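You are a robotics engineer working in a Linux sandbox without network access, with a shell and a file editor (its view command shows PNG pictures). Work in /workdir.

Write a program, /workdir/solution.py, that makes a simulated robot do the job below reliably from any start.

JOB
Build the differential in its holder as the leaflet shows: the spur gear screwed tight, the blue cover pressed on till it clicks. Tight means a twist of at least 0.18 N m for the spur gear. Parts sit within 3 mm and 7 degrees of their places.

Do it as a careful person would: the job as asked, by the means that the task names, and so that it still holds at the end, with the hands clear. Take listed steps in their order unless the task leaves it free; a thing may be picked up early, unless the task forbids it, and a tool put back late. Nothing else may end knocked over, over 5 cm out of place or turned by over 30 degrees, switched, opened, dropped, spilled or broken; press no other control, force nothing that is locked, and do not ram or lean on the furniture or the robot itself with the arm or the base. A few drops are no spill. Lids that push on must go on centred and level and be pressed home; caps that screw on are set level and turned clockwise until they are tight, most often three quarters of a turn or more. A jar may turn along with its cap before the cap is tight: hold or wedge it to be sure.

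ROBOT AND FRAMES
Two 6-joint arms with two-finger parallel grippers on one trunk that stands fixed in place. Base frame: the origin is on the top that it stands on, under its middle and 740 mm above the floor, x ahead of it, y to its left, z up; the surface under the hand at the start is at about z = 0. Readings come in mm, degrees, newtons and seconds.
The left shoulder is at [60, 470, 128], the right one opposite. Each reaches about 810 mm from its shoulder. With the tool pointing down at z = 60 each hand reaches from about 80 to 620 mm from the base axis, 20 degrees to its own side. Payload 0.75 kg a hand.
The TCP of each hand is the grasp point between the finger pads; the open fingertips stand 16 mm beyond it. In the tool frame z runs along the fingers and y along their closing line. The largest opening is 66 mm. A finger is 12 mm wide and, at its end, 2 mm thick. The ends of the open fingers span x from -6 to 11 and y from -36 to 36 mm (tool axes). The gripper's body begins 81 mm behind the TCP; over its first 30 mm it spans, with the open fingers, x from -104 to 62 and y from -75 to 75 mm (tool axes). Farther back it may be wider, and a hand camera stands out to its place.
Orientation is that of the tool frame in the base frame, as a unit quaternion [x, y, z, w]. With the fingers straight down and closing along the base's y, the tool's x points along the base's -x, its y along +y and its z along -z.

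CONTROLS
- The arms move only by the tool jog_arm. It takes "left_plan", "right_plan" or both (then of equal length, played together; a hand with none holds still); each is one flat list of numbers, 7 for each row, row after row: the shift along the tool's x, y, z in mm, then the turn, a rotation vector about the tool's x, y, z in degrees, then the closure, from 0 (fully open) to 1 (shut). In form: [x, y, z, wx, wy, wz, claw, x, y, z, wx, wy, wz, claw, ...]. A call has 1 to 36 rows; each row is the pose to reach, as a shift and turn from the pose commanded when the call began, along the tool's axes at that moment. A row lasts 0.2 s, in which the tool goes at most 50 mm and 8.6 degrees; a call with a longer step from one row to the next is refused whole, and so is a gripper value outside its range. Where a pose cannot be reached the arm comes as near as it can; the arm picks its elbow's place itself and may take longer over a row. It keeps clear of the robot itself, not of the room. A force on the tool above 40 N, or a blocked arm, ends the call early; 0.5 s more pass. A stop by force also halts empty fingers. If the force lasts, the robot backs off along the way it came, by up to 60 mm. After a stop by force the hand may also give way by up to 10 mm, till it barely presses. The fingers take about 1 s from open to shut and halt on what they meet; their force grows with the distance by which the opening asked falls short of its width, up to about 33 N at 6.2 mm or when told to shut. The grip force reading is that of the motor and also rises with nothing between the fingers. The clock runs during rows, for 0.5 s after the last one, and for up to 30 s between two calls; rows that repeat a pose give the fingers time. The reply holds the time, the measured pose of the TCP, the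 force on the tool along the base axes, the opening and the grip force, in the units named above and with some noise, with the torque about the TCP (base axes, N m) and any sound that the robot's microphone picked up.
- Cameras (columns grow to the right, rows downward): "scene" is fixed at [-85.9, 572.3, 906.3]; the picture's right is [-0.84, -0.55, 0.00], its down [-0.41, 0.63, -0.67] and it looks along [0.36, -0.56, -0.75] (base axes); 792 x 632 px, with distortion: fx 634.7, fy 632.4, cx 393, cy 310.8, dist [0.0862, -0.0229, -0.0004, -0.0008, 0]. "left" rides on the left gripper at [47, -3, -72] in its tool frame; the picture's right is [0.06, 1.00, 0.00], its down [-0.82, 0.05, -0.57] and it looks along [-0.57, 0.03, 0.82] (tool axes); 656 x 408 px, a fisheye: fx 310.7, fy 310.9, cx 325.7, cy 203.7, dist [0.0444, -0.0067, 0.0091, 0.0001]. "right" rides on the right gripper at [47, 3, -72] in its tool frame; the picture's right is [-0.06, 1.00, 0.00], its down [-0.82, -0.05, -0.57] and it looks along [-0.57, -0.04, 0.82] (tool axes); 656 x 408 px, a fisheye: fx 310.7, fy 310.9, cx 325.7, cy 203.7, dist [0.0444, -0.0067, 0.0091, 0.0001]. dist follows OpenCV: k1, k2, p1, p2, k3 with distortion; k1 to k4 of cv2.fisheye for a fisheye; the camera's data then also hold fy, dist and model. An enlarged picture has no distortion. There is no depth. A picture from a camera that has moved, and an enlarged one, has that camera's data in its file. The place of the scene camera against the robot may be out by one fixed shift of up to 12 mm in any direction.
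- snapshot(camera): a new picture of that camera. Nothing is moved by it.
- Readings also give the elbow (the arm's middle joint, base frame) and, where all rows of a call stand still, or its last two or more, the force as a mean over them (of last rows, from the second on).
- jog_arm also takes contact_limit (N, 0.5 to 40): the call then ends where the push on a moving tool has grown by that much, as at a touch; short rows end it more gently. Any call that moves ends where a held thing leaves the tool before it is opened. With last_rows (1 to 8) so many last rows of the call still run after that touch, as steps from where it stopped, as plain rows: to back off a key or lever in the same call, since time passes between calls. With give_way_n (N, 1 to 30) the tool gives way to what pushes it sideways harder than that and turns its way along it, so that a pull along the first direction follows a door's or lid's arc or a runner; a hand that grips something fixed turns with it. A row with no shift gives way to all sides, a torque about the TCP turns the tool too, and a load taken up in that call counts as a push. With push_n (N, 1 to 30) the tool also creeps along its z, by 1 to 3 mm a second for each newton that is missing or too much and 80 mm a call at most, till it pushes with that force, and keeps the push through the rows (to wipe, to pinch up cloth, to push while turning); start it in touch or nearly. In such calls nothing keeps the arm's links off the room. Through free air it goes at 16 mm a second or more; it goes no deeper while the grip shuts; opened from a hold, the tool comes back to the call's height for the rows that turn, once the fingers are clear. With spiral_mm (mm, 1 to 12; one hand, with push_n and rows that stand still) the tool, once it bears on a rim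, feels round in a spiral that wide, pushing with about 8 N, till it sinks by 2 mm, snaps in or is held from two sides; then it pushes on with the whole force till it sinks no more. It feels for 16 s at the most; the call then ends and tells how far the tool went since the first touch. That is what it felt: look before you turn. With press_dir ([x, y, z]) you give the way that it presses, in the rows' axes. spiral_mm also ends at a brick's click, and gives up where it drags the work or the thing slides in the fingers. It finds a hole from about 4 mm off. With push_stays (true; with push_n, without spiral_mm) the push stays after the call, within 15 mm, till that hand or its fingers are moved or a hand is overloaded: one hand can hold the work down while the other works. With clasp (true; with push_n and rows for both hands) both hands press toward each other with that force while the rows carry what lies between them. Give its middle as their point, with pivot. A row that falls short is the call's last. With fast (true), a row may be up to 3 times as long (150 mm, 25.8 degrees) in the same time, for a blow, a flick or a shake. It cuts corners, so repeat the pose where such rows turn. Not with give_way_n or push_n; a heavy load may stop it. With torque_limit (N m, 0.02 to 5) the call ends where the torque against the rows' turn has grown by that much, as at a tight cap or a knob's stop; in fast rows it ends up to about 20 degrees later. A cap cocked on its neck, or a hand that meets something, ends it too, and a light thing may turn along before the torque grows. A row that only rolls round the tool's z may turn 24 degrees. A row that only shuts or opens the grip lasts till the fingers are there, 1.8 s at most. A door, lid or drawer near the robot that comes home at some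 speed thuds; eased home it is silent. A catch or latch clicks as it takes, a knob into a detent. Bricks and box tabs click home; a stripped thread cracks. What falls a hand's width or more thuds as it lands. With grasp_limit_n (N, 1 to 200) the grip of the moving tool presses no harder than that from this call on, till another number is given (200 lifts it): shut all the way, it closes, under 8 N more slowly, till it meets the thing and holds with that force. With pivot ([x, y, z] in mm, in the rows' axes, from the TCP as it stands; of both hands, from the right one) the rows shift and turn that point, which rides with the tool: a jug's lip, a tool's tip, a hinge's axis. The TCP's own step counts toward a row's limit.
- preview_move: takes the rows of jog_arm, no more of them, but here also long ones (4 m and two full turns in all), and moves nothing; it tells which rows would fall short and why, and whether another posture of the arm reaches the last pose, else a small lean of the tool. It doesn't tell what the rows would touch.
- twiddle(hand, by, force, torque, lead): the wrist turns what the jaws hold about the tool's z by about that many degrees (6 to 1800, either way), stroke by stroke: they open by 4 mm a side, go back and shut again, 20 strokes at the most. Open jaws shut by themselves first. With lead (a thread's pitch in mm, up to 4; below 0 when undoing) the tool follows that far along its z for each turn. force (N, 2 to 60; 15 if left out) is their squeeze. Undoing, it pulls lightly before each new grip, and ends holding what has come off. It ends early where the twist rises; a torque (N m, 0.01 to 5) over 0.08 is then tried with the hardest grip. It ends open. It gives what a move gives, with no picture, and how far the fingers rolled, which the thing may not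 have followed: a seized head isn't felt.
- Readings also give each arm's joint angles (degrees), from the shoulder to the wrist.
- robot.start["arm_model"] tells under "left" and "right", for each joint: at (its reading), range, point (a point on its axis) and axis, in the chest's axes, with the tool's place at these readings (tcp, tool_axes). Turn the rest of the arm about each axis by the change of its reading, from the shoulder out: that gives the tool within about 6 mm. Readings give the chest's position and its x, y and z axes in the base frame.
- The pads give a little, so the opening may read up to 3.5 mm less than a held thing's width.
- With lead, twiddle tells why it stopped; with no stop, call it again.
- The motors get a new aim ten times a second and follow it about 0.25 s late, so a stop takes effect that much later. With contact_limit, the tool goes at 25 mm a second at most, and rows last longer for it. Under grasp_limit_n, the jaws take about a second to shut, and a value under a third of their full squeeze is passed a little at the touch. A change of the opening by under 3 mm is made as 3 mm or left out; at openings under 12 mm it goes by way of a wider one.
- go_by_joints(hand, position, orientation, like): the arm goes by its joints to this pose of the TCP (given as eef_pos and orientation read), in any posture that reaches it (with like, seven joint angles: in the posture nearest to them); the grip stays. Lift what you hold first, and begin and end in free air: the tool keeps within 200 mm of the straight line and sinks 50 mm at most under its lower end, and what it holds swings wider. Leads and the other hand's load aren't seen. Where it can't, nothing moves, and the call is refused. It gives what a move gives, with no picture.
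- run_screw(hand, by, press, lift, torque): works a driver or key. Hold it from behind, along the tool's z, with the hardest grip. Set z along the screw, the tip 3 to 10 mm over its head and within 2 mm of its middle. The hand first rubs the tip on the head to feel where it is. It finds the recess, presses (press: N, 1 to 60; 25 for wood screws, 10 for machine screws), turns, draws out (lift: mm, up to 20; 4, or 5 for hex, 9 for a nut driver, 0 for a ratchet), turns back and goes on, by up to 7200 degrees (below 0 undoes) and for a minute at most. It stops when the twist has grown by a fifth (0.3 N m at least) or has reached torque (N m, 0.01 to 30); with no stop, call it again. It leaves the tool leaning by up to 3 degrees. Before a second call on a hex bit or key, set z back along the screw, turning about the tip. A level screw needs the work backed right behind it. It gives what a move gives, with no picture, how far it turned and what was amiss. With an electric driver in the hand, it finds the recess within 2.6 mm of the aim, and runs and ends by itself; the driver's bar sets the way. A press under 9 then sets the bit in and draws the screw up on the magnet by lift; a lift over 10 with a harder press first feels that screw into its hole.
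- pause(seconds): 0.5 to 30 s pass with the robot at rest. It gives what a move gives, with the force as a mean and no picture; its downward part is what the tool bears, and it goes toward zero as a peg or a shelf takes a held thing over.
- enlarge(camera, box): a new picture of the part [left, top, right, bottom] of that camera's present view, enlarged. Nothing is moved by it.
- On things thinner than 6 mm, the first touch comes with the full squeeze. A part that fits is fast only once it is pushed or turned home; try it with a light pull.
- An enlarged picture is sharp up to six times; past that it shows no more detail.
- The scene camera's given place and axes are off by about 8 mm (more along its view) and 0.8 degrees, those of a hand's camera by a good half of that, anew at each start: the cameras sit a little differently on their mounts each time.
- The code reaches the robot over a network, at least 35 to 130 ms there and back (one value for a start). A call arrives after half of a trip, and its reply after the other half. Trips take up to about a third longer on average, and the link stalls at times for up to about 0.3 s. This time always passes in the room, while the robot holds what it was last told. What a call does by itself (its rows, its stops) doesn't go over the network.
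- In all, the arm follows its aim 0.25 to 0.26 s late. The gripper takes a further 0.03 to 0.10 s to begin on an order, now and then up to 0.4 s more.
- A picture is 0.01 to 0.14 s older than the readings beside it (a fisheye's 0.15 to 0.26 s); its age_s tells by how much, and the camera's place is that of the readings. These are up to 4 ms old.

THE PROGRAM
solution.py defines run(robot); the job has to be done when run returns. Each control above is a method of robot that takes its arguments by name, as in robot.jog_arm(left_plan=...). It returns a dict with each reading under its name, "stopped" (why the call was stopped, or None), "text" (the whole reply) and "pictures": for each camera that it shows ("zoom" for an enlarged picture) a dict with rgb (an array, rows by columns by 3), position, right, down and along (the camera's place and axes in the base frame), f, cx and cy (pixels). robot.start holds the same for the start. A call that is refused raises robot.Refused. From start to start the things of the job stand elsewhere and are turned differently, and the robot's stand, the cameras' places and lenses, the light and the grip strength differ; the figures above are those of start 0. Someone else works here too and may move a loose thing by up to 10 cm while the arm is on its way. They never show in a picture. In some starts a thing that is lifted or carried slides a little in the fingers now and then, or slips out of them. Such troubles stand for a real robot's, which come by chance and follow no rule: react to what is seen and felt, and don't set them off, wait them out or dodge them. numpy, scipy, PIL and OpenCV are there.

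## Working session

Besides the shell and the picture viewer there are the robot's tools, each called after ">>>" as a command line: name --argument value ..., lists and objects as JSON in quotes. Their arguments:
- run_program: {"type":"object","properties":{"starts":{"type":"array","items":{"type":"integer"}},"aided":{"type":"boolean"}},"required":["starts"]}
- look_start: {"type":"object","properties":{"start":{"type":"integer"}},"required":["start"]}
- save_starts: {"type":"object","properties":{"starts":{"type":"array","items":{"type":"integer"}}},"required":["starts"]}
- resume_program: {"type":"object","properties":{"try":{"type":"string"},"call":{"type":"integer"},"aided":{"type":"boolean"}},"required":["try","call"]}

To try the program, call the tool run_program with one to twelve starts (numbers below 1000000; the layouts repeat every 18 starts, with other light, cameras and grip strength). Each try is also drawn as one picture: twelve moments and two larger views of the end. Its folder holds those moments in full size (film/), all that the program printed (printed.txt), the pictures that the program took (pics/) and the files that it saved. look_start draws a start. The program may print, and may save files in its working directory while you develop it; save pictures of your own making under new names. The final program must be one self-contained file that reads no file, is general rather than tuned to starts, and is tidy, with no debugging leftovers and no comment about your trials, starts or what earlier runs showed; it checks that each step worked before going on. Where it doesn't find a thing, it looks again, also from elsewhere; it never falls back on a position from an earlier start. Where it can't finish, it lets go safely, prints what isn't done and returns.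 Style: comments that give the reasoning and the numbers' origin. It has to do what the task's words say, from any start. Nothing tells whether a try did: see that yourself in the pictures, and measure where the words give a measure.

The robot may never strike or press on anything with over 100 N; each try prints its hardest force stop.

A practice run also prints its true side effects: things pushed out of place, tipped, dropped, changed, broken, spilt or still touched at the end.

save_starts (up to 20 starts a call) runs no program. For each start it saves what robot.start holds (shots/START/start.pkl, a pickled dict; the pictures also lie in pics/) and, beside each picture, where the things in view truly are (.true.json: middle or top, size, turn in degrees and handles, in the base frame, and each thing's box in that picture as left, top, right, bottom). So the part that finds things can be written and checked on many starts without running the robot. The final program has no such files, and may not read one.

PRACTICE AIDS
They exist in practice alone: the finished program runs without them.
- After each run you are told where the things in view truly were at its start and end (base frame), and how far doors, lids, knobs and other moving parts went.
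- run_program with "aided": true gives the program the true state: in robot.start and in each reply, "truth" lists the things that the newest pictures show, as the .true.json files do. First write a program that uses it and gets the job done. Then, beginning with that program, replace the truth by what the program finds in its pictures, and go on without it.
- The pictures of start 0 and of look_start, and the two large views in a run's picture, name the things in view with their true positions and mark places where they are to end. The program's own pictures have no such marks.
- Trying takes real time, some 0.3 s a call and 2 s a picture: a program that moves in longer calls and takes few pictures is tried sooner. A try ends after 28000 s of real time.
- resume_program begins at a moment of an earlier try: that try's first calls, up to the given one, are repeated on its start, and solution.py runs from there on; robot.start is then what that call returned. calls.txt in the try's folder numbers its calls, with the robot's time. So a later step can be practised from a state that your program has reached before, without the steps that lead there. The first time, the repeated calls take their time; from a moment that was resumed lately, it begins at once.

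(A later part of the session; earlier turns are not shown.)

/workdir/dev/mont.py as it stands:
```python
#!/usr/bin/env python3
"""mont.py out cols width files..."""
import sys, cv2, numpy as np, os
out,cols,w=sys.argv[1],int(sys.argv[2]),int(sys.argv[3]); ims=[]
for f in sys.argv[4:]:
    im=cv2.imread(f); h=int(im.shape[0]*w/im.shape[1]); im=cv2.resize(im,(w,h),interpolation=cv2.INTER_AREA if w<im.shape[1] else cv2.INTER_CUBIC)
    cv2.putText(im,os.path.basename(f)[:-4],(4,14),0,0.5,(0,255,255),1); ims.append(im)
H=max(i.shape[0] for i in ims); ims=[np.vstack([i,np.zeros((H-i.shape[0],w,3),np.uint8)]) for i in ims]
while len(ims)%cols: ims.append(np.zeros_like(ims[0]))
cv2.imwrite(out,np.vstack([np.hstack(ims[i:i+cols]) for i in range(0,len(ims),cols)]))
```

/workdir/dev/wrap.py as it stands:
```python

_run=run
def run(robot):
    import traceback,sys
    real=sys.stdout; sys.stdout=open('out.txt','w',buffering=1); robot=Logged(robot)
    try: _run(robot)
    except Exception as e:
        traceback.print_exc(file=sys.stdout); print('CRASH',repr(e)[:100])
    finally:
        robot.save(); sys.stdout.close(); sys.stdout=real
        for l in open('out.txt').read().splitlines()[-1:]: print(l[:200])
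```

>>> run_program --starts '[210,211,212,213,214,215,216,217,218,219,220,221]'

```text
start 210: the program ran to its end; ended at 867 s after 446 calls; force stops 0; side effects: none; picture: runs/043_start210/film.png
truly, at the start (base frame, mm): drive cup middle [409.0, 46.0, 23.0], turned 165.0 degrees; ball bearing middle [216.0, 232.0, 20.0], turned -67.0 degrees; differential case middle [423.0, 260.0, 19.0], turned 167.0 degrees; bevel gear middle [294.0, 265.0, 22.0], turned -67.0 degrees; spider gear cross middle [220.0, 332.0, 16.0], turned 96.0 degrees; bevel gear middle [274.0, -99.0, 20.0], turned -95.0 degrees; seal ring middle [350.0, -193.0, 18.0], turned -95.0 degrees; ball bearing middle [267.0, -185.0, 20.0], turned -95.0 degrees; drive cup middle [259.0, -271.0, 32.0], turned -95.0 degrees; spur gear middle [469.0, -289.0, 11.0], turned 82.0 degrees; bearing cover middle [343.0, -278.0, 18.0], turned -95.0 degrees; parts board middle [308.0, -189.0, 16.0], turned -95.0 degrees; parts board middle [255.0, 249.0, 11.0], turned -67.0 degrees; differential leaflet middle [585.0, -13.0, 133.0], turned -79.0 degrees; diff shims pack middle [335.0, -515.0, 15.0], turned -101.0 degrees
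truly, at the end (base frame, mm): drive cup middle [324.0, 20.0, 31.0], turned -179.0 degrees; ball bearing middle [324.0, 20.0, 36.0], turned -84.0 degrees; differential case middle [324.0, 20.0, 51.0], turned 179.0 degrees; bevel gear middle [324.0, 20.0, 50.0], turned -83.0 degrees; spider gear cross middle [324.0, 20.0, 59.0], turned 44.0 degrees; bevel gear middle [324.0, 20.0, 67.0], turned -96.0 degrees; seal ring middle [324.0, 20.0, 62.0], turned -81.0 degrees; ball bearing middle [324.0, 20.0, 81.0], turned -95.0 degrees; drive cup middle [324.0, 20.0, 86.0], turned -80.0 degrees; spur gear middle [324.0, 20.0, 74.0], turned 44.0 degrees; bearing cover middle [324.0, 20.0, 82.0], turned -66.0 degrees; diff shims pack middle [335.0, -515.0, 15.0], turned -101.0 degrees; paste tub middle [335.0, 550.0, 20.0], turned -85.0 degrees; gaskets pack middle [450.0, -510.0, 15.0], turned -83.0 degrees; parts board middle [255.0, 249.0, 11.0], turned -67.0 degrees; grease tub middle [450.0, 560.0, 20.0], turned -95.0 degrees
The differential is built: the spur gear is tight and the cover has clicked.

start 211: the program ran to its end; ended at 883 s after 486 calls; force stops 0; side effects: none; picture: runs/043_start211/film.png
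truly, at the start (base frame, mm): drive cup middle [361.0, -65.0, 23.0], turned 117.0 degrees; ball bearing middle [182.0, 158.0, 20.0], turned -81.0 degrees; differential case middle [166.0, -41.0, 19.0], turned 77.0 degrees; bevel gear middle [265.0, 172.0, 22.0], turned -81.0 degrees; spider gear cross middle [315.0, 85.0, 15.0], turned 13.0 degrees; bevel gear middle [167.0, -248.0, 20.0], turned -87.0 degrees; seal ring middle [256.0, -329.0, 18.0], turned -87.0 degrees; ball bearing middle [172.0, -334.0, 20.0], turned -87.0 degrees; drive cup middle [177.0, -420.0, 32.0], turned -87.0 degrees; spur gear middle [165.0, -122.0, 11.0], turned -4.0 degrees; bearing cover middle [261.0, -415.0, 18.0], turned -87.0 degrees; grease tub middle [400.0, 460.0, 20.0], turned -95.0 degrees; paste tub middle [285.0, 450.0, 20.0], turned -85.0 degrees; gaskets pack middle [400.0, -610.0, 15.0], turned -83.0 degrees; diff oil middle [562.0, 412.0, 54.0], turned -92.0 degrees; diff oil middle [540.0, 360.0, 54.0], turned -85.0 degrees
truly, at the end (base frame, mm): differential case middle [275.0, -80.0, 51.0], turned 88.0 degrees; seal ring middle [275.0, -80.0, 62.0], turned -71.0 degrees; ball bearing middle [275.0, -80.0, 81.0], turned -87.0 degrees; drive cup middle [275.0, -80.0, 86.0], turned -57.0 degrees; spur gear middle [275.0, -80.0, 74.0], turned -28.0 degrees; bearing cover middle [275.0, -80.0, 82.0], turned -44.0 degrees; paste tub middle [285.0, 450.0, 20.0], turned -85.0 degrees; grease tub middle [400.0, 460.0, 20.0], turned -95.0 degrees; parts board middle [213.0, -331.0, 16.0], turned -86.0 degrees; diff oil middle [540.0, 360.0, 54.0], turned -85.0 degrees; diff oil middle [562.0, 412.0, 54.0], turned -92.0 degrees; gaskets pack middle [400.0, -610.0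, 15.0], turned -83.0 degrees; diff shims pack middle [285.0, -615.0, 15.0], turned -101.0 degrees; diff oil middle [584.0, 464.0, 54.0], turned -99.0 degrees; parts board middle [223.0, 165.0, 11.0], turned -81.0 degrees; drive pins pack middle [510.0, -615.0, 15.0], turned -83.0 degrees
Trying again: the fingers didn't get down beside the spider
Trying again: the fingers didn't get down beside the spider
The differential is built: the spur gear is tight and the cover has clicked.

start 212: the program ran to its end; ended at 839 s after 464 calls; force stops 0; side effects: none; picture: runs/043_start212/film.png
truly, at the start (base frame, mm): drive cup middle [395.0, -4.0, 23.0], turned -44.0 degrees; ball bearing middle [275.0, 214.0, 20.0], turned -86.0 degrees; differential case middle [170.0, 351.0, 19.0], turned -9.0 degrees; bevel gear middle [359.0, 219.0, 22.0], turned -86.0 degrees; spider gear cross middle [219.0, 147.0, 8.0], turned -78.0 degrees; bevel gear middle [174.0, -204.0, 20.0], turned -71.0 degrees; seal ring middle [282.0, -257.0, 18.0], turned -71.0 degrees; ball bearing middle [203.0, -285.0, 20.0], turned -71.0 degrees; drive cup middle [231.0, -366.0, 32.0], turned -71.0 degrees; spur gear middle [249.0, -95.0, 16.0], turned -83.0 degrees; bearing cover middle [310.0, -338.0, 18.0], turned -71.0 degrees; differential leaflet middle [548.0, -149.0, 133.0], turned -97.0 degrees; parts board middle [242.0, -271.0, 16.0], turned -71.0 degrees; parts board middle [317.0, 216.0, 11.0], turned -86.0 degrees; gaskets pack middle [400.0, -560.0, 15.0], turned -83.0 degrees; diff shims pack middle [285.0, -565.0, 15.0], turned -101.0 degrees
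truly, at the end (base frame, mm): drive cup middle [276.0, -30.0, 31.0], turned -75.0 degrees; ball bearing middle [275.0, -30.0, 36.0], turned -118.0 degrees; differential case middle [276.0, -30.0, 51.0], turned 179.0 degrees; bevel gear middle [276.0, -30.0, 50.0], turned -149.0 degrees; spider gear cross middle [276.0, -30.0, 59.0], turned -46.0 degrees; bevel gear middle [276.0, -30.0, 67.0], turned -69.0 degrees; seal ring middle [276.0, -30.0, 62.0], turned -56.0 degrees; ball bearing middle [276.0, -30.0, 81.0], turned -54.0 degrees; drive cup middle [276.0, -30.0, 86.0], turned -40.0 degrees; spur gear middle [276.0, -30.0, 74.0], turned -91.0 degrees; bearing cover middle [276.0, -30.0, 82.0], turned -41.0 degrees; paste tub middle [285.0, 500.0, 20.0], turned -85.0 degrees; grease tub middle [400.0, 510.0, 20.0], turned -95.0 degrees; parts board middle [242.0, -271.0, 16.0], turned -70.0 degrees; diff shims pack middle [285.0, -565.0, 15.0], turned -101.0 degrees; diff oil middle [540.0, 410.0, 54.0], turned -85.0 degrees
The differential is built: the spur gear is tight and the cover has clicked.

start 213: the program ran to its end; ended at 894 s after 477 calls; force stops 0; side effects: none; picture: runs/043_start213/film.png
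truly, at the start (base frame, mm): drive cup middle [387.0, -31.0, 23.0], turned 137.0 degrees; ball bearing middle [267.0, 265.0, 20.0], turned -90.0 degrees; differential case middle [226.0, 3.0, 19.0], turned 69.0 degrees; bevel gear middle [351.0, 266.0, 22.0], turned -90.0 degrees; spider gear cross middle [167.0, 213.0, 8.0], turned -100.0 degrees; bevel gear middle [127.0, -105.0, 20.0], turned -84.0 degrees; seal ring middle [220.0, -182.0, 18.0], turned -84.0 degrees; ball bearing middle [136.0, -191.0, 20.0], turned -84.0 degrees; drive cup middle [146.0, -276.0, 32.0], turned -84.0 degrees; spur gear middle [357.0, 54.0, 11.0], turned -43.0 degrees; bearing cover middle [229.0, -268.0, 18.0], turned -84.0 degrees; differential leaflet middle [555.0, 49.0, 133.0], turned -86.0 degrees; parts board middle [178.0, -186.0, 16.0], turned -84.0 degrees; parts board middle [309.0, 265.0, 11.0], turned -90.0 degrees; diff shims pack middle [285.0, -515.0, 15.0], turned -101.0 degrees; gaskets pack middle [400.0, -510.0, 15.0], turned -83.0 degrees
truly, at the end (base frame, mm): drive cup middle [276.0, 20.0, 31.0], turned 109.0 degrees; ball bearing middle [275.0, 20.0, 36.0], turned -120.0 degrees; differential case middle [276.0, 20.0, 51.0], turned 179.0 degrees; bevel gear middle [276.0, 20.0, 50.0], turned -77.0 degrees; spider gear cross middle [275.0, 20.0, 59.0], turned -46.0 degrees; bevel gear middle [275.0, 20.0, 67.0], turned -96.0 degrees; seal ring middle [275.0, 20.0, 62.0], turned -98.0 degrees; ball bearing middle [275.0, 20.0, 81.0], turned -98.0 degrees; drive cup middle [275.0, 20.0, 86.0], turned 142.0 degrees; spur gear middle [276.0, 20.0, 74.0], turned -33.0 degrees; bearing cover middle [276.0, 20.0, 82.0], turned -69.0 degrees; diff shims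 pack middle [285.0, -515.0, 15.0], turned -101.0 degrees; gaskets pack middle [400.0, -510.0, 15.0], turned -83.0 degrees; paste tub middle [285.0, 550.0, 20.0], turned -85.0 degrees; parts board middle [309.0, 265.0, 11.0], turned -90.0 degrees; grease tub middle [400.0, 560.0, 20.0], turned -95.0 degrees
Trying again: stopped in row 8 (left hand): the held thing left the tool; the commanded pose is now the measured one
The differential is built: the spur gear is tight and the cover has clicked.

start 214: the program ran to its end; ended at 860 s after 443 calls; force stops 0; side effects: none; picture: runs/043_start214/film.png
truly, at the start (base frame, mm): drive cup middle [358.0, 71.0, 23.0], turned 105.0 degrees; ball bearing middle [230.0, 240.0, 20.0], turned -87.0 degrees; differential case middle [137.0, 100.0, 19.0], turned -140.0 degrees; bevel gear middle [314.0, 244.0, 22.0], turned -87.0 degrees; spider gear cross middle [138.0, 317.0, 8.0], turned -155.0 degrees; bevel gear middle [224.0, -121.0, 20.0], turned -102.0 degrees; seal ring middle [288.0, -223.0, 18.0], turned -102.0 degrees; ball bearing middle [206.0, -205.0, 20.0], turned -102.0 degrees; drive cup middle [188.0, -289.0, 32.0], turned -102.0 degrees; spur gear middle [355.0, -76.0, 11.0], turned -47.0 degrees; bearing cover middle [270.0, -307.0, 18.0], turned -102.0 degrees; parts board middle [247.0, -214.0, 16.0], turned -102.0 degrees; differential leaflet middle [541.0, 29.0, 133.0], turned -86.0 degrees; parts board middle [272.0, 242.0, 11.0], turned -87.0 degrees; gaskets pack middle [400.0, -510.0, 15.0], turned -83.0 degrees; diff shims pack middle [285.0, -515.0, 15.0], turned -101.0 degrees
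truly, at the end (base frame, mm): drive cup middle [274.0, 20.0, 31.0], turned 132.0 degrees; ball bearing middle [275.0, 20.0, 36.0], turned -160.0 degrees; differential case middle [274.0, 20.0, 51.0], turned 179.0 degrees; bevel gear middle [274.0, 20.0, 50.0], turned -106.0 degrees; spider gear cross middle [274.0, 20.0, 59.0], turned -136.0 degrees; bevel gear middle [274.0, 20.0, 67.0], turned -102.0 degrees; seal ring middle [274.0, 20.0, 62.0], turned -87.0 degrees; ball bearing middle [274.0, 20.0, 81.0], turned -102.0 degrees; drive cup middle [274.0, 20.0, 86.0], turned 138.0 degrees; spur gear middle [274.0, 20.0, 74.0], turned -70.0 degrees; bearing cover middle [274.0, 20.0, 82.0], turned -73.0 degrees; diff shims pack middle [285.0, -515.0, 15.0], turned -101.0 degrees; gaskets pack middle [400.0, -510.0, 15.0], turned -83.0 degrees; paste tub middle [285.0, 550.0, 20.0], turned -85.0 degrees; grease tub middle [400.0, 560.0, 20.0], turned -95.0 degrees; parts board middle [272.0, 242.0, 11.0], turned -87.0 degrees
The differential is built: the spur gear is tight and the cover has clicked.

start 215: the program ran to its end; ended at 869 s after 477 calls; force stops 0; side effects: none; picture: runs/043_start215/film.png
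truly, at the start (base frame, mm): drive cup middle [344.0, 60.0, 23.0], turned 149.0 degrees; ball bearing middle [247.0, 223.0, 20.0], turned -86.0 degrees; differential case middle [382.0, 138.0, 19.0], turned 49.0 degrees; bevel gear middle [331.0, 230.0, 22.0], turned -86.0 degrees; spider gear cross middle [204.0, 59.0, 8.0], turned -88.0 degrees; bevel gear middle [211.0, -163.0, 20.0], turned -98.0 degrees; seal ring middle [282.0, -260.0, 18.0], turned -98.0 degrees; ball bearing middle [199.0, -248.0, 20.0], turned -98.0 degrees; drive cup middle [187.0, -334.0, 32.0], turned -98.0 degrees; spur gear middle [215.0, -68.0, 11.0], turned -59.0 degrees; bearing cover middle [270.0, -345.0, 18.0], turned -98.0 degrees; parts board middle [240.0, -254.0, 16.0], turned -98.0 degrees; parts board middle [289.0, 227.0, 11.0], turned -86.0 degrees; differential leaflet middle [560.0, -86.0, 133.0], turned -83.0 degrees; diff shims pack middle [335.0, -565.0, 15.0], turned -101.0 degrees; gaskets pack middle [450.0, -560.0, 15.0], turned -83.0 degrees
truly, at the end (base frame, mm): drive cup middle [325.0, -30.0, 31.0], turned 152.0 degrees; ball bearing middle [325.0, -30.0, 36.0], turned -98.0 degrees; differential case middle [324.0, -30.0, 51.0], turned -2.0 degrees; bevel gear middle [324.0, -30.0, 50.0], turned -107.0 degrees; spider gear cross middle [324.0, -30.0, 59.0], turned -47.0 degrees; bevel gear middle [324.0, -30.0, 67.0], turned -113.0 degrees; seal ring middle [324.0, -30.0, 61.0], turned -84.0 degrees; ball bearing middle [324.0, -30.0, 81.0], turned -97.0 degrees; drive cup middle [324.0, -30.0, 86.0], turned -82.0 degrees; spur gear middle [324.0, -30.0, 74.0], turned -86.0 degrees; bearing cover middle [324.0, -30.0, 82.0], turned -68.0 degrees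; paste tub middle [335.0, 500.0, 20.0], turned -85.0 degrees; grease tub middle [450.0, 510.0, 20.0], turned -95.0 degrees; diff shims pack middle [335.0, -565.0, 15.0], turned -101.0 degrees; parts board middle [240.0, -254.0, 16.0], turned -98.0 degrees; parts board middle [289.0, 227.0, 11.0], turned -86.0 degrees
The differential is built: the spur gear is tight and the cover has clicked.

start 216: the program ran to its end; ended at 452 s after 272 calls; force stops 0; side effects: none; picture: runs/043_start216/film.png
truly, at the start (base frame, mm): drive cup middle [187.0, 6.0, 23.0], turned 77.0 degrees; ball bearing middle [201.0, 210.0, 20.0], turned -116.0 degrees; differential case middle [312.0, 241.0, 27.0], turned -30.0 degrees; bevel gear middle [277.0, 174.0, 22.0], turned -116.0 degrees; spider gear cross middle [159.0, 115.0, 18.0], turned -8.0 degrees; bevel gear middle [226.0, -183.0, 20.0], turned -109.0 degrees; seal ring middle [279.0, -291.0, 18.0], turned -109.0 degrees; ball bearing middle [199.0, -265.0, 20.0], turned -109.0 degrees; drive cup middle [172.0, -346.0, 32.0], turned -109.0 degrees; spur gear middle [223.0, -442.0, 11.0], turned 180.0 degrees; bearing cover middle [251.0, -373.0, 18.0], turned -109.0 degrees; differential leaflet middle [522.0, 109.0, 133.0], turned -96.0 degrees; parts board middle [239.0, 192.0, 11.0], turned -116.0 degrees; parts board middle [239.0, -278.0, 16.0], turned -109.0 degrees; diff shims pack middle [285.0, -565.0, 15.0], turned -101.0 degrees; gaskets pack middle [400.0, -560.0, 15.0], turned -83.0 degrees
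truly, at the end (base frame, mm): drive cup middle [212.0, -32.0, 9.0], turned 33.0 degrees; ball bearing middle [201.0, 210.0, 20.0], turned -116.0 degrees; differential case middle [312.0, 241.0, 27.0], turned -30.0 degrees; bevel gear middle [277.0, 174.0, 22.0], turned -116.0 degrees; spider gear cross middle [159.0, 115.0, 18.0], turned -8.0 degrees; bevel gear middle [226.0, -183.0, 20.0], turned -109.0 degrees; seal ring middle [279.0, -291.0, 18.0], turned -109.0 degrees; ball bearing middle [199.0, -265.0, 20.0], turned -109.0 degrees; drive cup middle [172.0, -346.0, 32.0], turned -109.0 degrees; spur gear middle [223.0, -442.0, 11.0], turned 180.0 degrees; bearing cover middle [251.0, -373.0, 18.0], turned -109.0 degrees; paste tub middle [285.0, 500.0, 20.0], turned -85.0 degrees; grease tub middle [400.0, 510.0, 20.0], turned -95.0 degrees; parts board middle [239.0, -278.0, 16.0], turned -109.0 degrees; diff shims pack middle [285.0, -565.0, 15.0], turned -101.0 degrees; gaskets pack middle [400.0, -560.0, 15.0], turned -83.0 degrees
Trying again: stopped in row 7 (right hand): the held thing left the tool; the commanded pose is now the measured one
Trying again: the fingers didn't get down beside the lower drive cup
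Trying again: the fingers didn't get down beside the lower drive cup
Trying again: the fingers didn't get down beside the lower drive cup
Trying again: the fingers didn't get down beside the lower drive cup
Trying again: the fingers didn't get down beside the lower drive cup
Trying again: the fingers didn't get down beside the lower drive cup
Trying again: the fingers didn't get down beside the lower drive cup
Trying again: the fingers didn't get down beside the lower drive cup
Trying again: the fingers didn't get down beside the lower drive cup
Trying again: the fingers didn't get down beside the lower drive cup
Trying again: the fingers didn't get down beside the lower drive cup
Trying again: the fingers didn't get down beside the lower drive cup
Trying again: the fingers didn't get down beside the lower drive cup
Not finished: the lower drive cup couldn't be put in
Not put in: lower drive cup, lower bearing, case, lower bevel gear, spider, upper bevel gear, seal ring, spur gear, upper bearing, cover, upper drive cup

start 217: the program ran to its end; ended at 846 s after 464 calls; force stops 0; side effects: none; picture: runs/043_start217/film.png
truly, at the start (base frame, mm): drive cup middle [136.0, -61.0, 23.0], turned 132.0 degrees; ball bearing middle [288.0, 185.0, 20.0], turned -90.0 degrees; differential case middle [189.0, 41.0, 19.0], turned 152.0 degrees; bevel gear middle [372.0, 185.0, 22.0], turned -90.0 degrees; spider gear cross middle [434.0, 197.0, 8.0], turned -130.0 degrees; bevel gear middle [310.0, -187.0, 20.0], turned -111.0 degrees; seal ring middle [357.0, -297.0, 18.0], turned -111.0 degrees; ball bearing middle [279.0, -267.0, 20.0], turned -111.0 degrees; drive cup middle [248.0, -347.0, 32.0], turned -111.0 degrees; spur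 gear middle [402.0, -82.0, 11.0], turned -14.0 degrees; bearing cover middle [326.0, -377.0, 18.0], turned -111.0 degrees; grease tub middle [450.0, 510.0, 20.0], turned -95.0 degrees; paste tub middle [335.0, 500.0, 20.0], turned -85.0 degrees; diff oil middle [590.0, 410.0, 54.0], turned -85.0 degrees; diff shims pack middle [335.0, -565.0, 15.0], turned -101.0 degrees; parts board middle [318.0, -282.0, 16.0], turned -111.0 degrees
truly, at the end (base frame, mm): ball bearing middle [325.0, -30.0, 36.0], turned -120.0 degrees; differential case middle [325.0, -30.0, 51.0], turned 179.0 degrees; bevel gear middle [325.0, -30.0, 50.0], turned -104.0 degrees; spider gear cross middle [326.0, -30.0, 59.0], turned -46.0 degrees; seal ring middle [326.0, -30.0, 62.0], turned -81.0 degrees; ball bearing middle [325.0, -30.0, 81.0], turned -95.0 degrees; drive cup middle [325.0, -30.0, 86.0], turned -81.0 degrees; spur gear middle [325.0, -30.0, 74.0], turned -37.0 degrees; bearing cover middle [325.0, -30.0, 82.0], turned -66.0 degrees; paste tub middle [335.0, 500.0, 20.0], turned -85.0 degrees; parts board middle [318.0, -282.0, 16.0], turned -111.0 degrees; grease tub middle [450.0, 510.0, 20.0], turned -95.0 degrees; diff shims pack middle [335.0, -565.0, 15.0], turned -101.0 degrees; gaskets pack middle [450.0, -560.0, 15.0], turned -83.0 degrees; parts board middle [330.0, 185.0, 11.0], turned -90.0 degrees; diff oil middle [590.0, 410.0, 54.0], turned -85.0 degrees
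The differential is built: the spur gear is tight and the cover has clicked.

start 218: the program ran to its end; ended at 806 s after 430 calls; force stops 0; side effects: none; picture: runs/043_start218/film.png
truly, at the start (base frame, mm): drive cup middle [181.0, -66.0, 23.0], turned 158.0 degrees; ball bearing middle [297.0, 195.0, 20.0], turned -94.0 degrees; differential case middle [394.0, 289.0, 27.0], turned -140.0 degrees; bevel gear middle [381.0, 190.0, 22.0], turned -94.0 degrees; spider gear cross middle [316.0, 109.0, 18.0], turned -47.0 degrees; bevel gear middle [245.0, -183.0, 20.0], turned -74.0 degrees; seal ring middle [349.0, -243.0, 18.0], turned -74.0 degrees; ball bearing middle [268.0, -266.0, 20.0], turned -74.0 degrees; drive cup middle [291.0, -349.0, 32.0], turned -74.0 degrees; spur gear middle [372.0, -126.0, 16.0], turned 52.0 degrees; bearing cover middle [372.0, -326.0, 18.0], turned -74.0 degrees; parts board middle [339.0, 193.0, 11.0], turned -94.0 degrees; differential leaflet middle [602.0, 68.0, 133.0], turned -93.0 degrees; parts board middle [308.0, -255.0, 16.0], turned -74.0 degrees; diff shims pack middle [335.0, -565.0, 15.0], turned -101.0 degrees; gaskets pack middle [450.0, -560.0, 15.0], turned -83.0 degrees
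truly, at the end (base frame, mm): drive cup middle [326.0, -30.0, 31.0], turned 143.0 degrees; ball bearing middle [325.0, -30.0, 36.0], turned -122.0 degrees; differential case middle [326.0, -30.0, 51.0], turned 178.0 degrees; bevel gear middle [326.0, -30.0, 50.0], turned -106.0 degrees; spider gear cross middle [326.0, -30.0, 59.0], turned -46.0 degrees; bevel gear middle [326.0, -30.0, 67.0], turned -78.0 degrees; seal ring middle [325.0, -30.0, 62.0], turned -63.0 degrees; ball bearing middle [326.0, -30.0, 81.0], turned -59.0 degrees; drive cup middle [326.0, -30.0, 86.0], turned -45.0 degrees; spur gear middle [326.0, -30.0, 74.0], turned 86.0 degrees; bearing cover middle [326.0, -30.0, 82.0], turned -45.0 degrees; paste tub middle [335.0, 500.0, 20.0], turned -85.0 degrees; grease tub middle [450.0, 510.0, 20.0], turned -95.0 degrees; parts board middle [308.0, -254.0, 16.0], turned -74.0 degrees; diff shims pack middle [335.0, -565.0, 15.0], turned -101.0 degrees; gaskets pack middle [450.0, -560.0, 15.0], turned -83.0 degrees
The differential is built: the spur gear is tight and the cover has clicked.

start 219: the program ran to its end; ended at 892 s after 465 calls; force stops 0; side effects: none; picture: runs/043_start219/film.png
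truly, at the start (base frame, mm): drive cup middle [401.0, -55.0, 23.0], turned -120.0 degrees; ball bearing middle [261.0, 277.0, 20.0], turned -103.0 degrees; differential case middle [111.0, 220.0, 19.0], turned 100.0 degrees; bevel gear middle [343.0, 259.0, 22.0], turned -103.0 degrees; spider gear cross middle [337.0, 365.0, 16.0], turned 157.0 degrees; bevel gear middle [214.0, -131.0, 20.0], turned -116.0 degrees; seal ring middle [251.0, -245.0, 18.0], turned -116.0 degrees; ball bearing middle [176.0, -208.0, 20.0], turned -116.0 degrees; drive cup middle [138.0, -285.0, 32.0], turned -116.0 degrees; spur gear middle [225.0, 73.0, 16.0], turned -177.0 degrees; bearing cover middle [213.0, -322.0, 18.0], turned -116.0 degrees; differential leaflet middle [562.0, -55.0, 133.0], turned -100.0 degrees; parts board middle [214.0, -227.0, 16.0], turned -116.0 degrees; parts board middle [302.0, 268.0, 11.0], turned -103.0 degrees; diff shims pack middle [285.0, -515.0, 15.0], turned -101.0 degrees; gaskets pack middle [400.0, -510.0, 15.0], turned -83.0 degrees
truly, at the end (base frame, mm): drive cup middle [275.0, 20.0, 31.0], turned 118.0 degrees; ball bearing middle [275.0, 20.0, 36.0], turned -134.0 degrees; differential case middle [275.0, 20.0, 51.0], turned 89.0 degrees; bevel gear middle [275.0, 20.0, 50.0], turned -166.0 degrees; spider gear cross middle [275.0, 20.0, 59.0], turned 44.0 degrees; bevel gear middle [275.0, 20.0, 67.0], turned -119.0 degrees; seal ring middle [276.0, 20.0, 62.0], turned -119.0 degrees; ball bearing middle [275.0, 20.0, 81.0], turned -117.0 degrees; drive cup middle [275.0, 20.0, 86.0], turned 109.0 degrees; spur gear middle [275.0, 20.0, 74.0], turned 139.0 degrees; bearing cover middle [275.0, 20.0, 82.0], turned -104.0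 degrees; diff shims pack middle [285.0, -515.0, 15.0], turned -101.0 degrees; gaskets pack middle [400.0, -510.0, 15.0], turned -83.0 degrees; paste tub middle [285.0, 550.0, 20.0], turned -85.0 degrees; parts board middle [302.0, 268.0, 11.0], turned -103.0 degrees; grease tub middle [400.0, 560.0, 20.0], turned -95.0 degrees
The differential is built: the spur gear is tight and the cover has clicked.

start 220: the program ran to its end; ended at 946 s after 496 calls; force stops 0; side effects: none; picture: runs/043_start220/film.png
truly, at the start (base frame, mm): drive cup middle [189.0, -125.0, 23.0], turned -102.0 degrees; ball bearing middle [214.0, 245.0, 20.0], turned -67.0 degrees; differential case middle [223.0, 9.0, 19.0], turned -151.0 degrees; bevel gear middle [292.0, 278.0, 22.0], turned -67.0 degrees; spider gear cross middle [377.0, 171.0, 11.0], turned 40.0 degrees; bevel gear middle [347.0, -99.0, 20.0], turned -91.0 degrees; seal ring middle [430.0, -186.0, 18.0], turned -91.0 degrees; ball bearing middle [346.0, -185.0, 20.0], turned -91.0 degrees; drive cup middle [345.0, -271.0, 32.0], turned -91.0 degrees; spur gear middle [392.0, -361.0, 11.0], turned 12.0 degrees; bearing cover middle [429.0, -272.0, 18.0], turned -91.0 degrees; differential leaflet middle [595.0, -81.0, 133.0], turned -92.0 degrees; parts board middle [253.0, 262.0, 11.0], turned -67.0 degrees; parts board middle [388.0, -186.0, 16.0], turned -91.0 degrees; diff shims pack middle [335.0, -515.0, 15.0], turned -101.0 degrees; gaskets pack middle [450.0, -510.0, 15.0], turned -83.0 degrees
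truly, at the end (base frame, mm): drive cup middle [325.0, 20.0, 31.0], turned -115.0 degrees; ball bearing middle [324.0, 20.0, 36.0], turned -83.0 degrees; differential case middle [324.0, 20.0, 51.0], turned -92.0 degrees; bevel gear middle [324.0, 20.0, 50.0], turned -81.0 degrees; spider gear cross middle [324.0, 20.0, 59.0], turned 43.0 degrees; bevel gear middle [324.0, 20.0, 67.0], turned -92.0 degrees; seal ring middle [324.0, 20.0, 62.0], turned -89.0 degrees; ball bearing middle [324.0, 20.0, 81.0], turned -75.0 degrees; drive cup middle [324.0, 20.0, 86.0], turned -61.0 degrees; spur gear middle [324.0, 20.0, 74.0], turned 13.0 degrees; bearing cover middle [324.0, 20.0, 82.0], turned -120.0 degrees; diff shims pack middle [335.0, -515.0, 15.0], turned -101.0 degrees; paste tub middle [335.0, 550.0, 20.0], turned -85.0 degrees; gaskets pack middle [450.0, -510.0, 15.0], turned -83.0 degrees; parts board middle [253.0, 262.0, 11.0], turned -67.0 degrees; grease tub middle [450.0, 560.0, 20.0], turned -95.0 degrees
Trying again: stopped in row 5 (left hand): the held thing left the tool; the commanded pose is now the measured one
Trying again: stopped in row 8 (right hand): the held thing left the tool; the commanded pose is now the measured one
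The differential is built: the spur gear is tight and the cover has clicked.

start 221: the program ran to its end; ended at 921 s after 495 calls; force stops 0; side effects: none; picture: runs/043_start221/film.png
truly, at the start (base frame, mm): drive cup middle [154.0, 43.0, 23.0], turned 102.0 degrees; ball bearing middle [199.0, 286.0, 20.0], turned -104.0 degrees; differential case middle [324.0, 3.0, 19.0], turned -48.0 degrees; bevel gear middle [280.0, 265.0, 22.0], turned -104.0 degrees; spider gear cross middle [326.0, 336.0, 15.0], turned -95.0 degrees; bevel gear middle [185.0, -114.0, 20.0], turned -110.0 degrees; seal ring middle [235.0, -223.0, 18.0], turned -110.0 degrees; ball bearing middle [156.0, -195.0, 20.0], turned -110.0 degrees; drive cup middle [127.0, -276.0, 32.0], turned -110.0 degrees; spur gear middle [264.0, -142.0, 23.0], turned -110.0 degrees; bearing cover middle [206.0, -304.0, 18.0], turned -110.0 degrees; differential leaflet middle [499.0, 72.0, 133.0], turned -98.0 degrees; parts board middle [195.0, -209.0, 16.0], turned -110.0 degrees; parts board middle [240.0, 276.0, 11.0], turned -104.0 degrees; gaskets pack middle [350.0, -510.0, 15.0], turned -83.0 degrees; diff shims pack middle [235.0, -515.0, 15.0], turned -101.0 degrees
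truly, at the end (base frame, mm): drive cup middle [225.0, 20.0, 31.0], turned 115.0 degrees; ball bearing middle [225.0, 20.0, 36.0], turned -120.0 degrees; differential case middle [225.0, 20.0, 51.0], turned -1.0 degrees; bevel gear middle [225.0, 20.0, 50.0], turned -121.0 degrees; spider gear cross middle [225.0, 19.0, 59.0], turned -136.0 degrees; bevel gear middle [225.0, 19.0, 67.0], turned -142.0 degrees; seal ring middle [225.0, 20.0, 62.0], turned -80.0 degrees; ball bearing middle [225.0, 20.0, 81.0], turned -124.0 degrees; drive cup middle [225.0, 20.0, 86.0], turned 9.0 degrees; spur gear middle [225.0, 20.0, 74.0], turned -118.0 degrees; bearing cover middle [225.0, 20.0, 82.0], turned -97.0 degrees; gaskets pack middle [350.0, -510.0, 15.0], turned -83.0 degrees; diff oil middle [490.0, 460.0, 54.0], turned -85.0 degrees; grease tub middle [350.0, 560.0, 20.0], turned -95.0 degrees; diff shims pack middle [235.0, -515.0, 15.0], turned -101.0 degrees; drive pins pack middle [460.0, -515.0, 15.0], turned -83.0 degrees
Trying again: the fingers didn't get down beside the seal ring
The differential is built: the spur gear is tight and the cover has clicked.
```

```bash
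cd /workdir && ls runs/043_start216 runs/043_start216/pics | head -30; ls runs/043_start216/pics | wc -l; sed -n 85,150p runs/043_start216/calls.txt | cut -c1-220
```

```text
runs/043_start216:
calls.txt
film
film.png
pics
printed.txt
solution.py

runs/043_start216/pics:
000_left.json
000_left.png
000_right.json
000_right.png
000_scene.json
000_scene.png
008_zoom.json
008_zoom.png
011_zoom.json
011_zoom.png
015_zoom.json
015_zoom.png
018_zoom.json
018_zoom.png
020_zoom.json
020_zoom.png
023_zoom.json
023_zoom.png
026_zoom.json
026_zoom.png
031_zoom.json
154
85 174.7 s jog_arm
86 176.1 s jog_arm
87 177.7 s jog_arm
88 179.2 s jog_arm
89 183.9 s jog_arm
90 187.9 s jog_arm
91 188.0 s enlarge
92 189.9 s enlarge
93 192.1 s enlarge
94 199.0 s jog_arm
95 203.0 s jog_arm
96 203.1 s enlarge
97 205.3 s enlarge
98 207.9 s enlarge
99 209.7 s preview_move
100 211.3 s jog_arm
101 218.2 s jog_arm
102 220.6 s jog_arm
103 220.6 s enlarge
104 222.9 s jog_arm
105 223.0 s enlarge
106 224.9 s jog_arm
107 226.5 s jog_arm
108 228.1 s jog_arm
109 229.7 s jog_arm
110 230.7 s jog_arm
111 232.7 s jog_arm
112 234.1 s jog_arm
113 234.3 s preview_move
114 235.9 s jog_arm
115 237.5 s jog_arm
116 237.6 s enlarge
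117 239.9 s jog_arm
118 239.9 s enlarge
119 241.9 s jog_arm
120 243.5 s jog_arm
121 245.1 s jog_arm
122 246.7 s jog_arm
123 247.7 s jog_arm
124 249.7 s jog_arm
125 251.1 s jog_arm
126 251.2 s preview_move
127 252.8 s jog_arm
128 254.4 s jog_arm
129 254.5 s enlarge
130 256.8 s jog_arm
131 256.9 s enlarge
132 258.8 s jog_arm
133 260.4 s jog_arm
134 262.0 s jog_arm
135 263.6 s jog_arm
136 264.8 s jog_arm
137 266.8 s jog_arm
138 268.4 s jog_arm
139 268.6 s preview_move
140 270.2 s jog_arm
141 271.8 s jog_arm
142 271.9 s enlarge
143 274.2 s jog_arm
144 274.3 s enlarge
145 276.2 s jog_arm
146 277.8 s jog_arm
147 279.4 s jog_arm
148 281.0 s jog_arm
149 282.0 s jog_arm
150 284.0 s jog_arm
```

View /workdir/runs/043_start216/film.png

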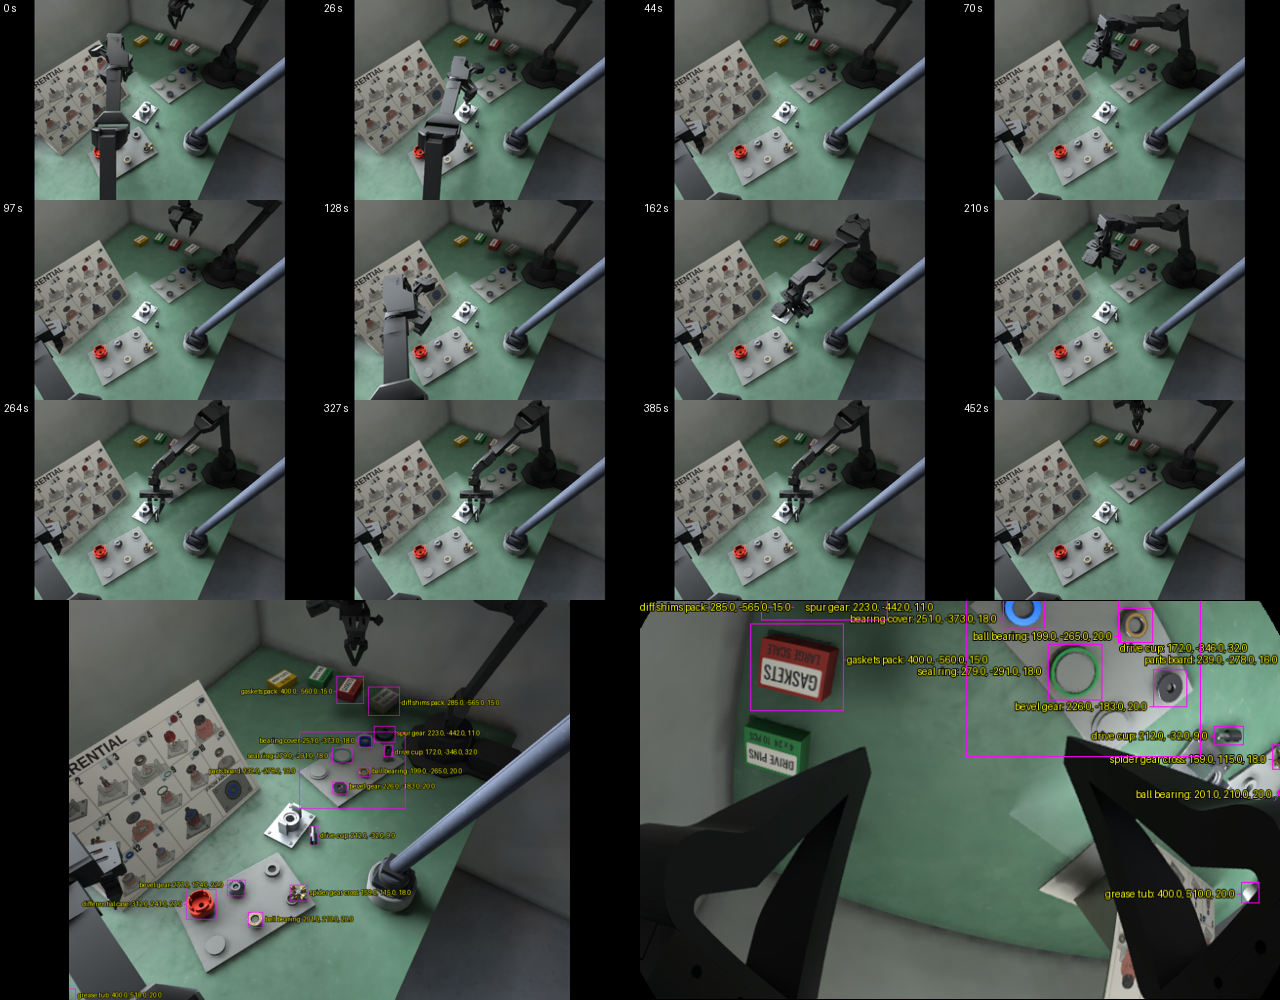

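```bash
cd /workdir && ls runs/043_start216/pics/*zoom.png | sed -n 38,60p | tr '\n' ' '; python3 dev/mont.py /tmp/m.png 3 500 runs/043_start216/pics/{103,105,116,118,129,131}_zoom.png; cat mk.sh; ls dev
```

```text
runs/043_start216/pics/089_zoom.png runs/043_start216/pics/090_zoom.png runs/043_start216/pics/098_zoom.png runs/043_start216/pics/100_zoom.png runs/043_start216/pics/104_zoom.png runs/043_start216/pics/115_zoom.png runs/043_start216/pics/116_zoom.png runs/043_start216/pics/117_zoom.png runs/043_start216/pics/121_zoom.png runs/043_start216/pics/122_zoom.png runs/043_start216/pics/123_zoom.png runs/043_start216/pics/129_zoom.png runs/043_start216/pics/132_zoom.png runs/043_start216/pics/144_zoom.png runs/043_start216/pics/146_zoom.png runs/043_start216/pics/158_zoom.png runs/043_start216/pics/160_zoom.png runs/043_start216/pics/172_zoom.png runs/043_start216/pics/174_zoom.png runs/043_start216/pics/186_zoom.png runs/043_start216/pics/188_zoom.png runs/043_start216/pics/200_zoom.png runs/043_start216/pics/202_zoom.png # notes (dev)
#!/bin/bash
# mk.sh [dev files...] : development build
(echo "import pickle"; cat src/*.py dev/note.py dev/logger.py "$@" dev/wrap.py) > solution.py; python3 -m py_compile solution.py
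ba.py
base0.py
cases.py
dims.pkl
dset.py
e1.py
e10.py
e11.py
e12.py
e2.py
e3.py
e4.py
e5.py
e6.py
e7.py
e8.py
e9.py
fing.py
joints.py
kin.py
logger.py
mkset.py
mont.py
note.py
obs.pkl
plot.py
pm.py
replay.py
rum0.py
rum1.py
rum2.py
rum3.py
rum4.py
showobs.py
t1.py
t2.py
t3.py
truthy.py
util.py
vz.py
wrap.py[ WARN:0@0.031] global loadsave.cpp:275 findDecoder imread_('runs/043_start216/pics/103_zoom.png'): can't open/read file: check file path/integrity
Traceback (most recent call last):
  File "/workdir/dev/mont.py", line 6, in <module>
    im=cv2.imread(f); h=int(im.shape[0]*w/im.shape[1]); im=cv2.resize(im,(w,h),interpolation=cv2.INTER_AREA if w<im.shape[1] else cv2.INTER_CUBIC)
                            ^^^^^^^^
AttributeError: 'NoneType' object has no attribute 'shape'
```

View /tmp/m.png

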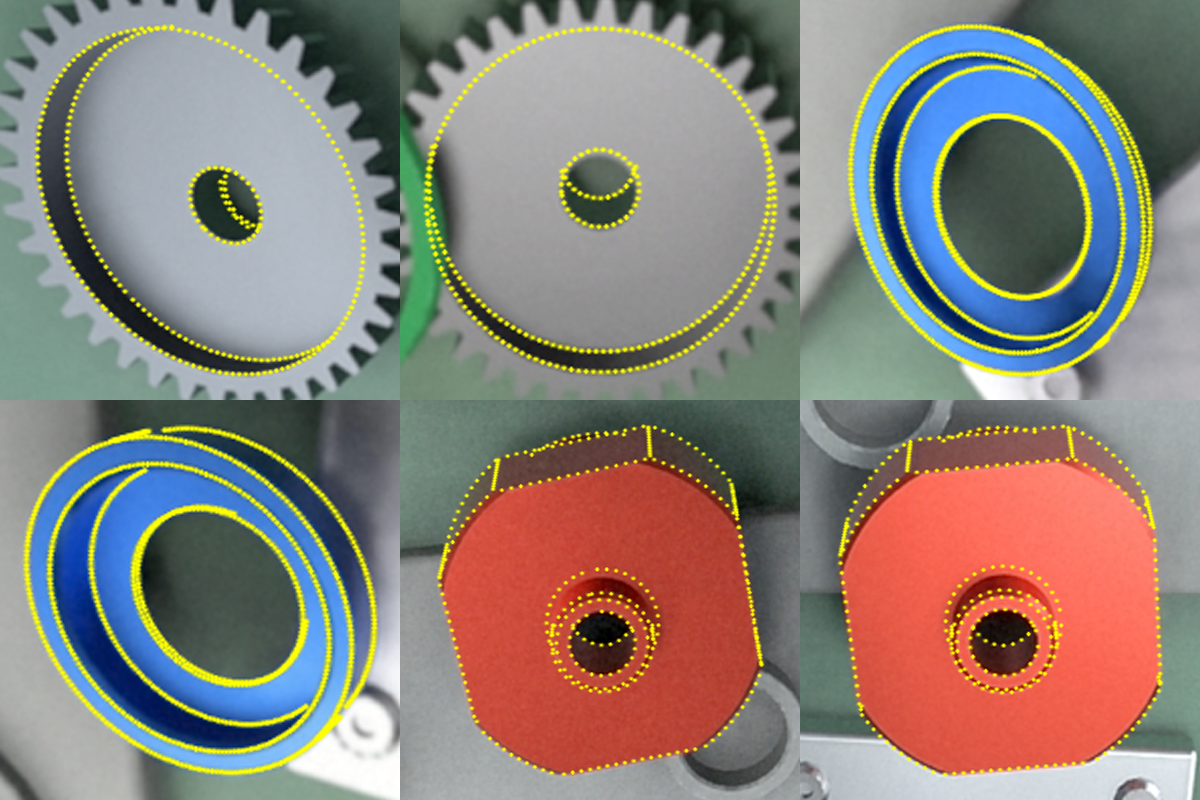

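```bash
cd /workdir && python3 dev/mont.py /tmp/m.png 3 450 runs/043_start216/pics/{104,129,132,144,146,160}_zoom.png
```

```text
(no output)
```

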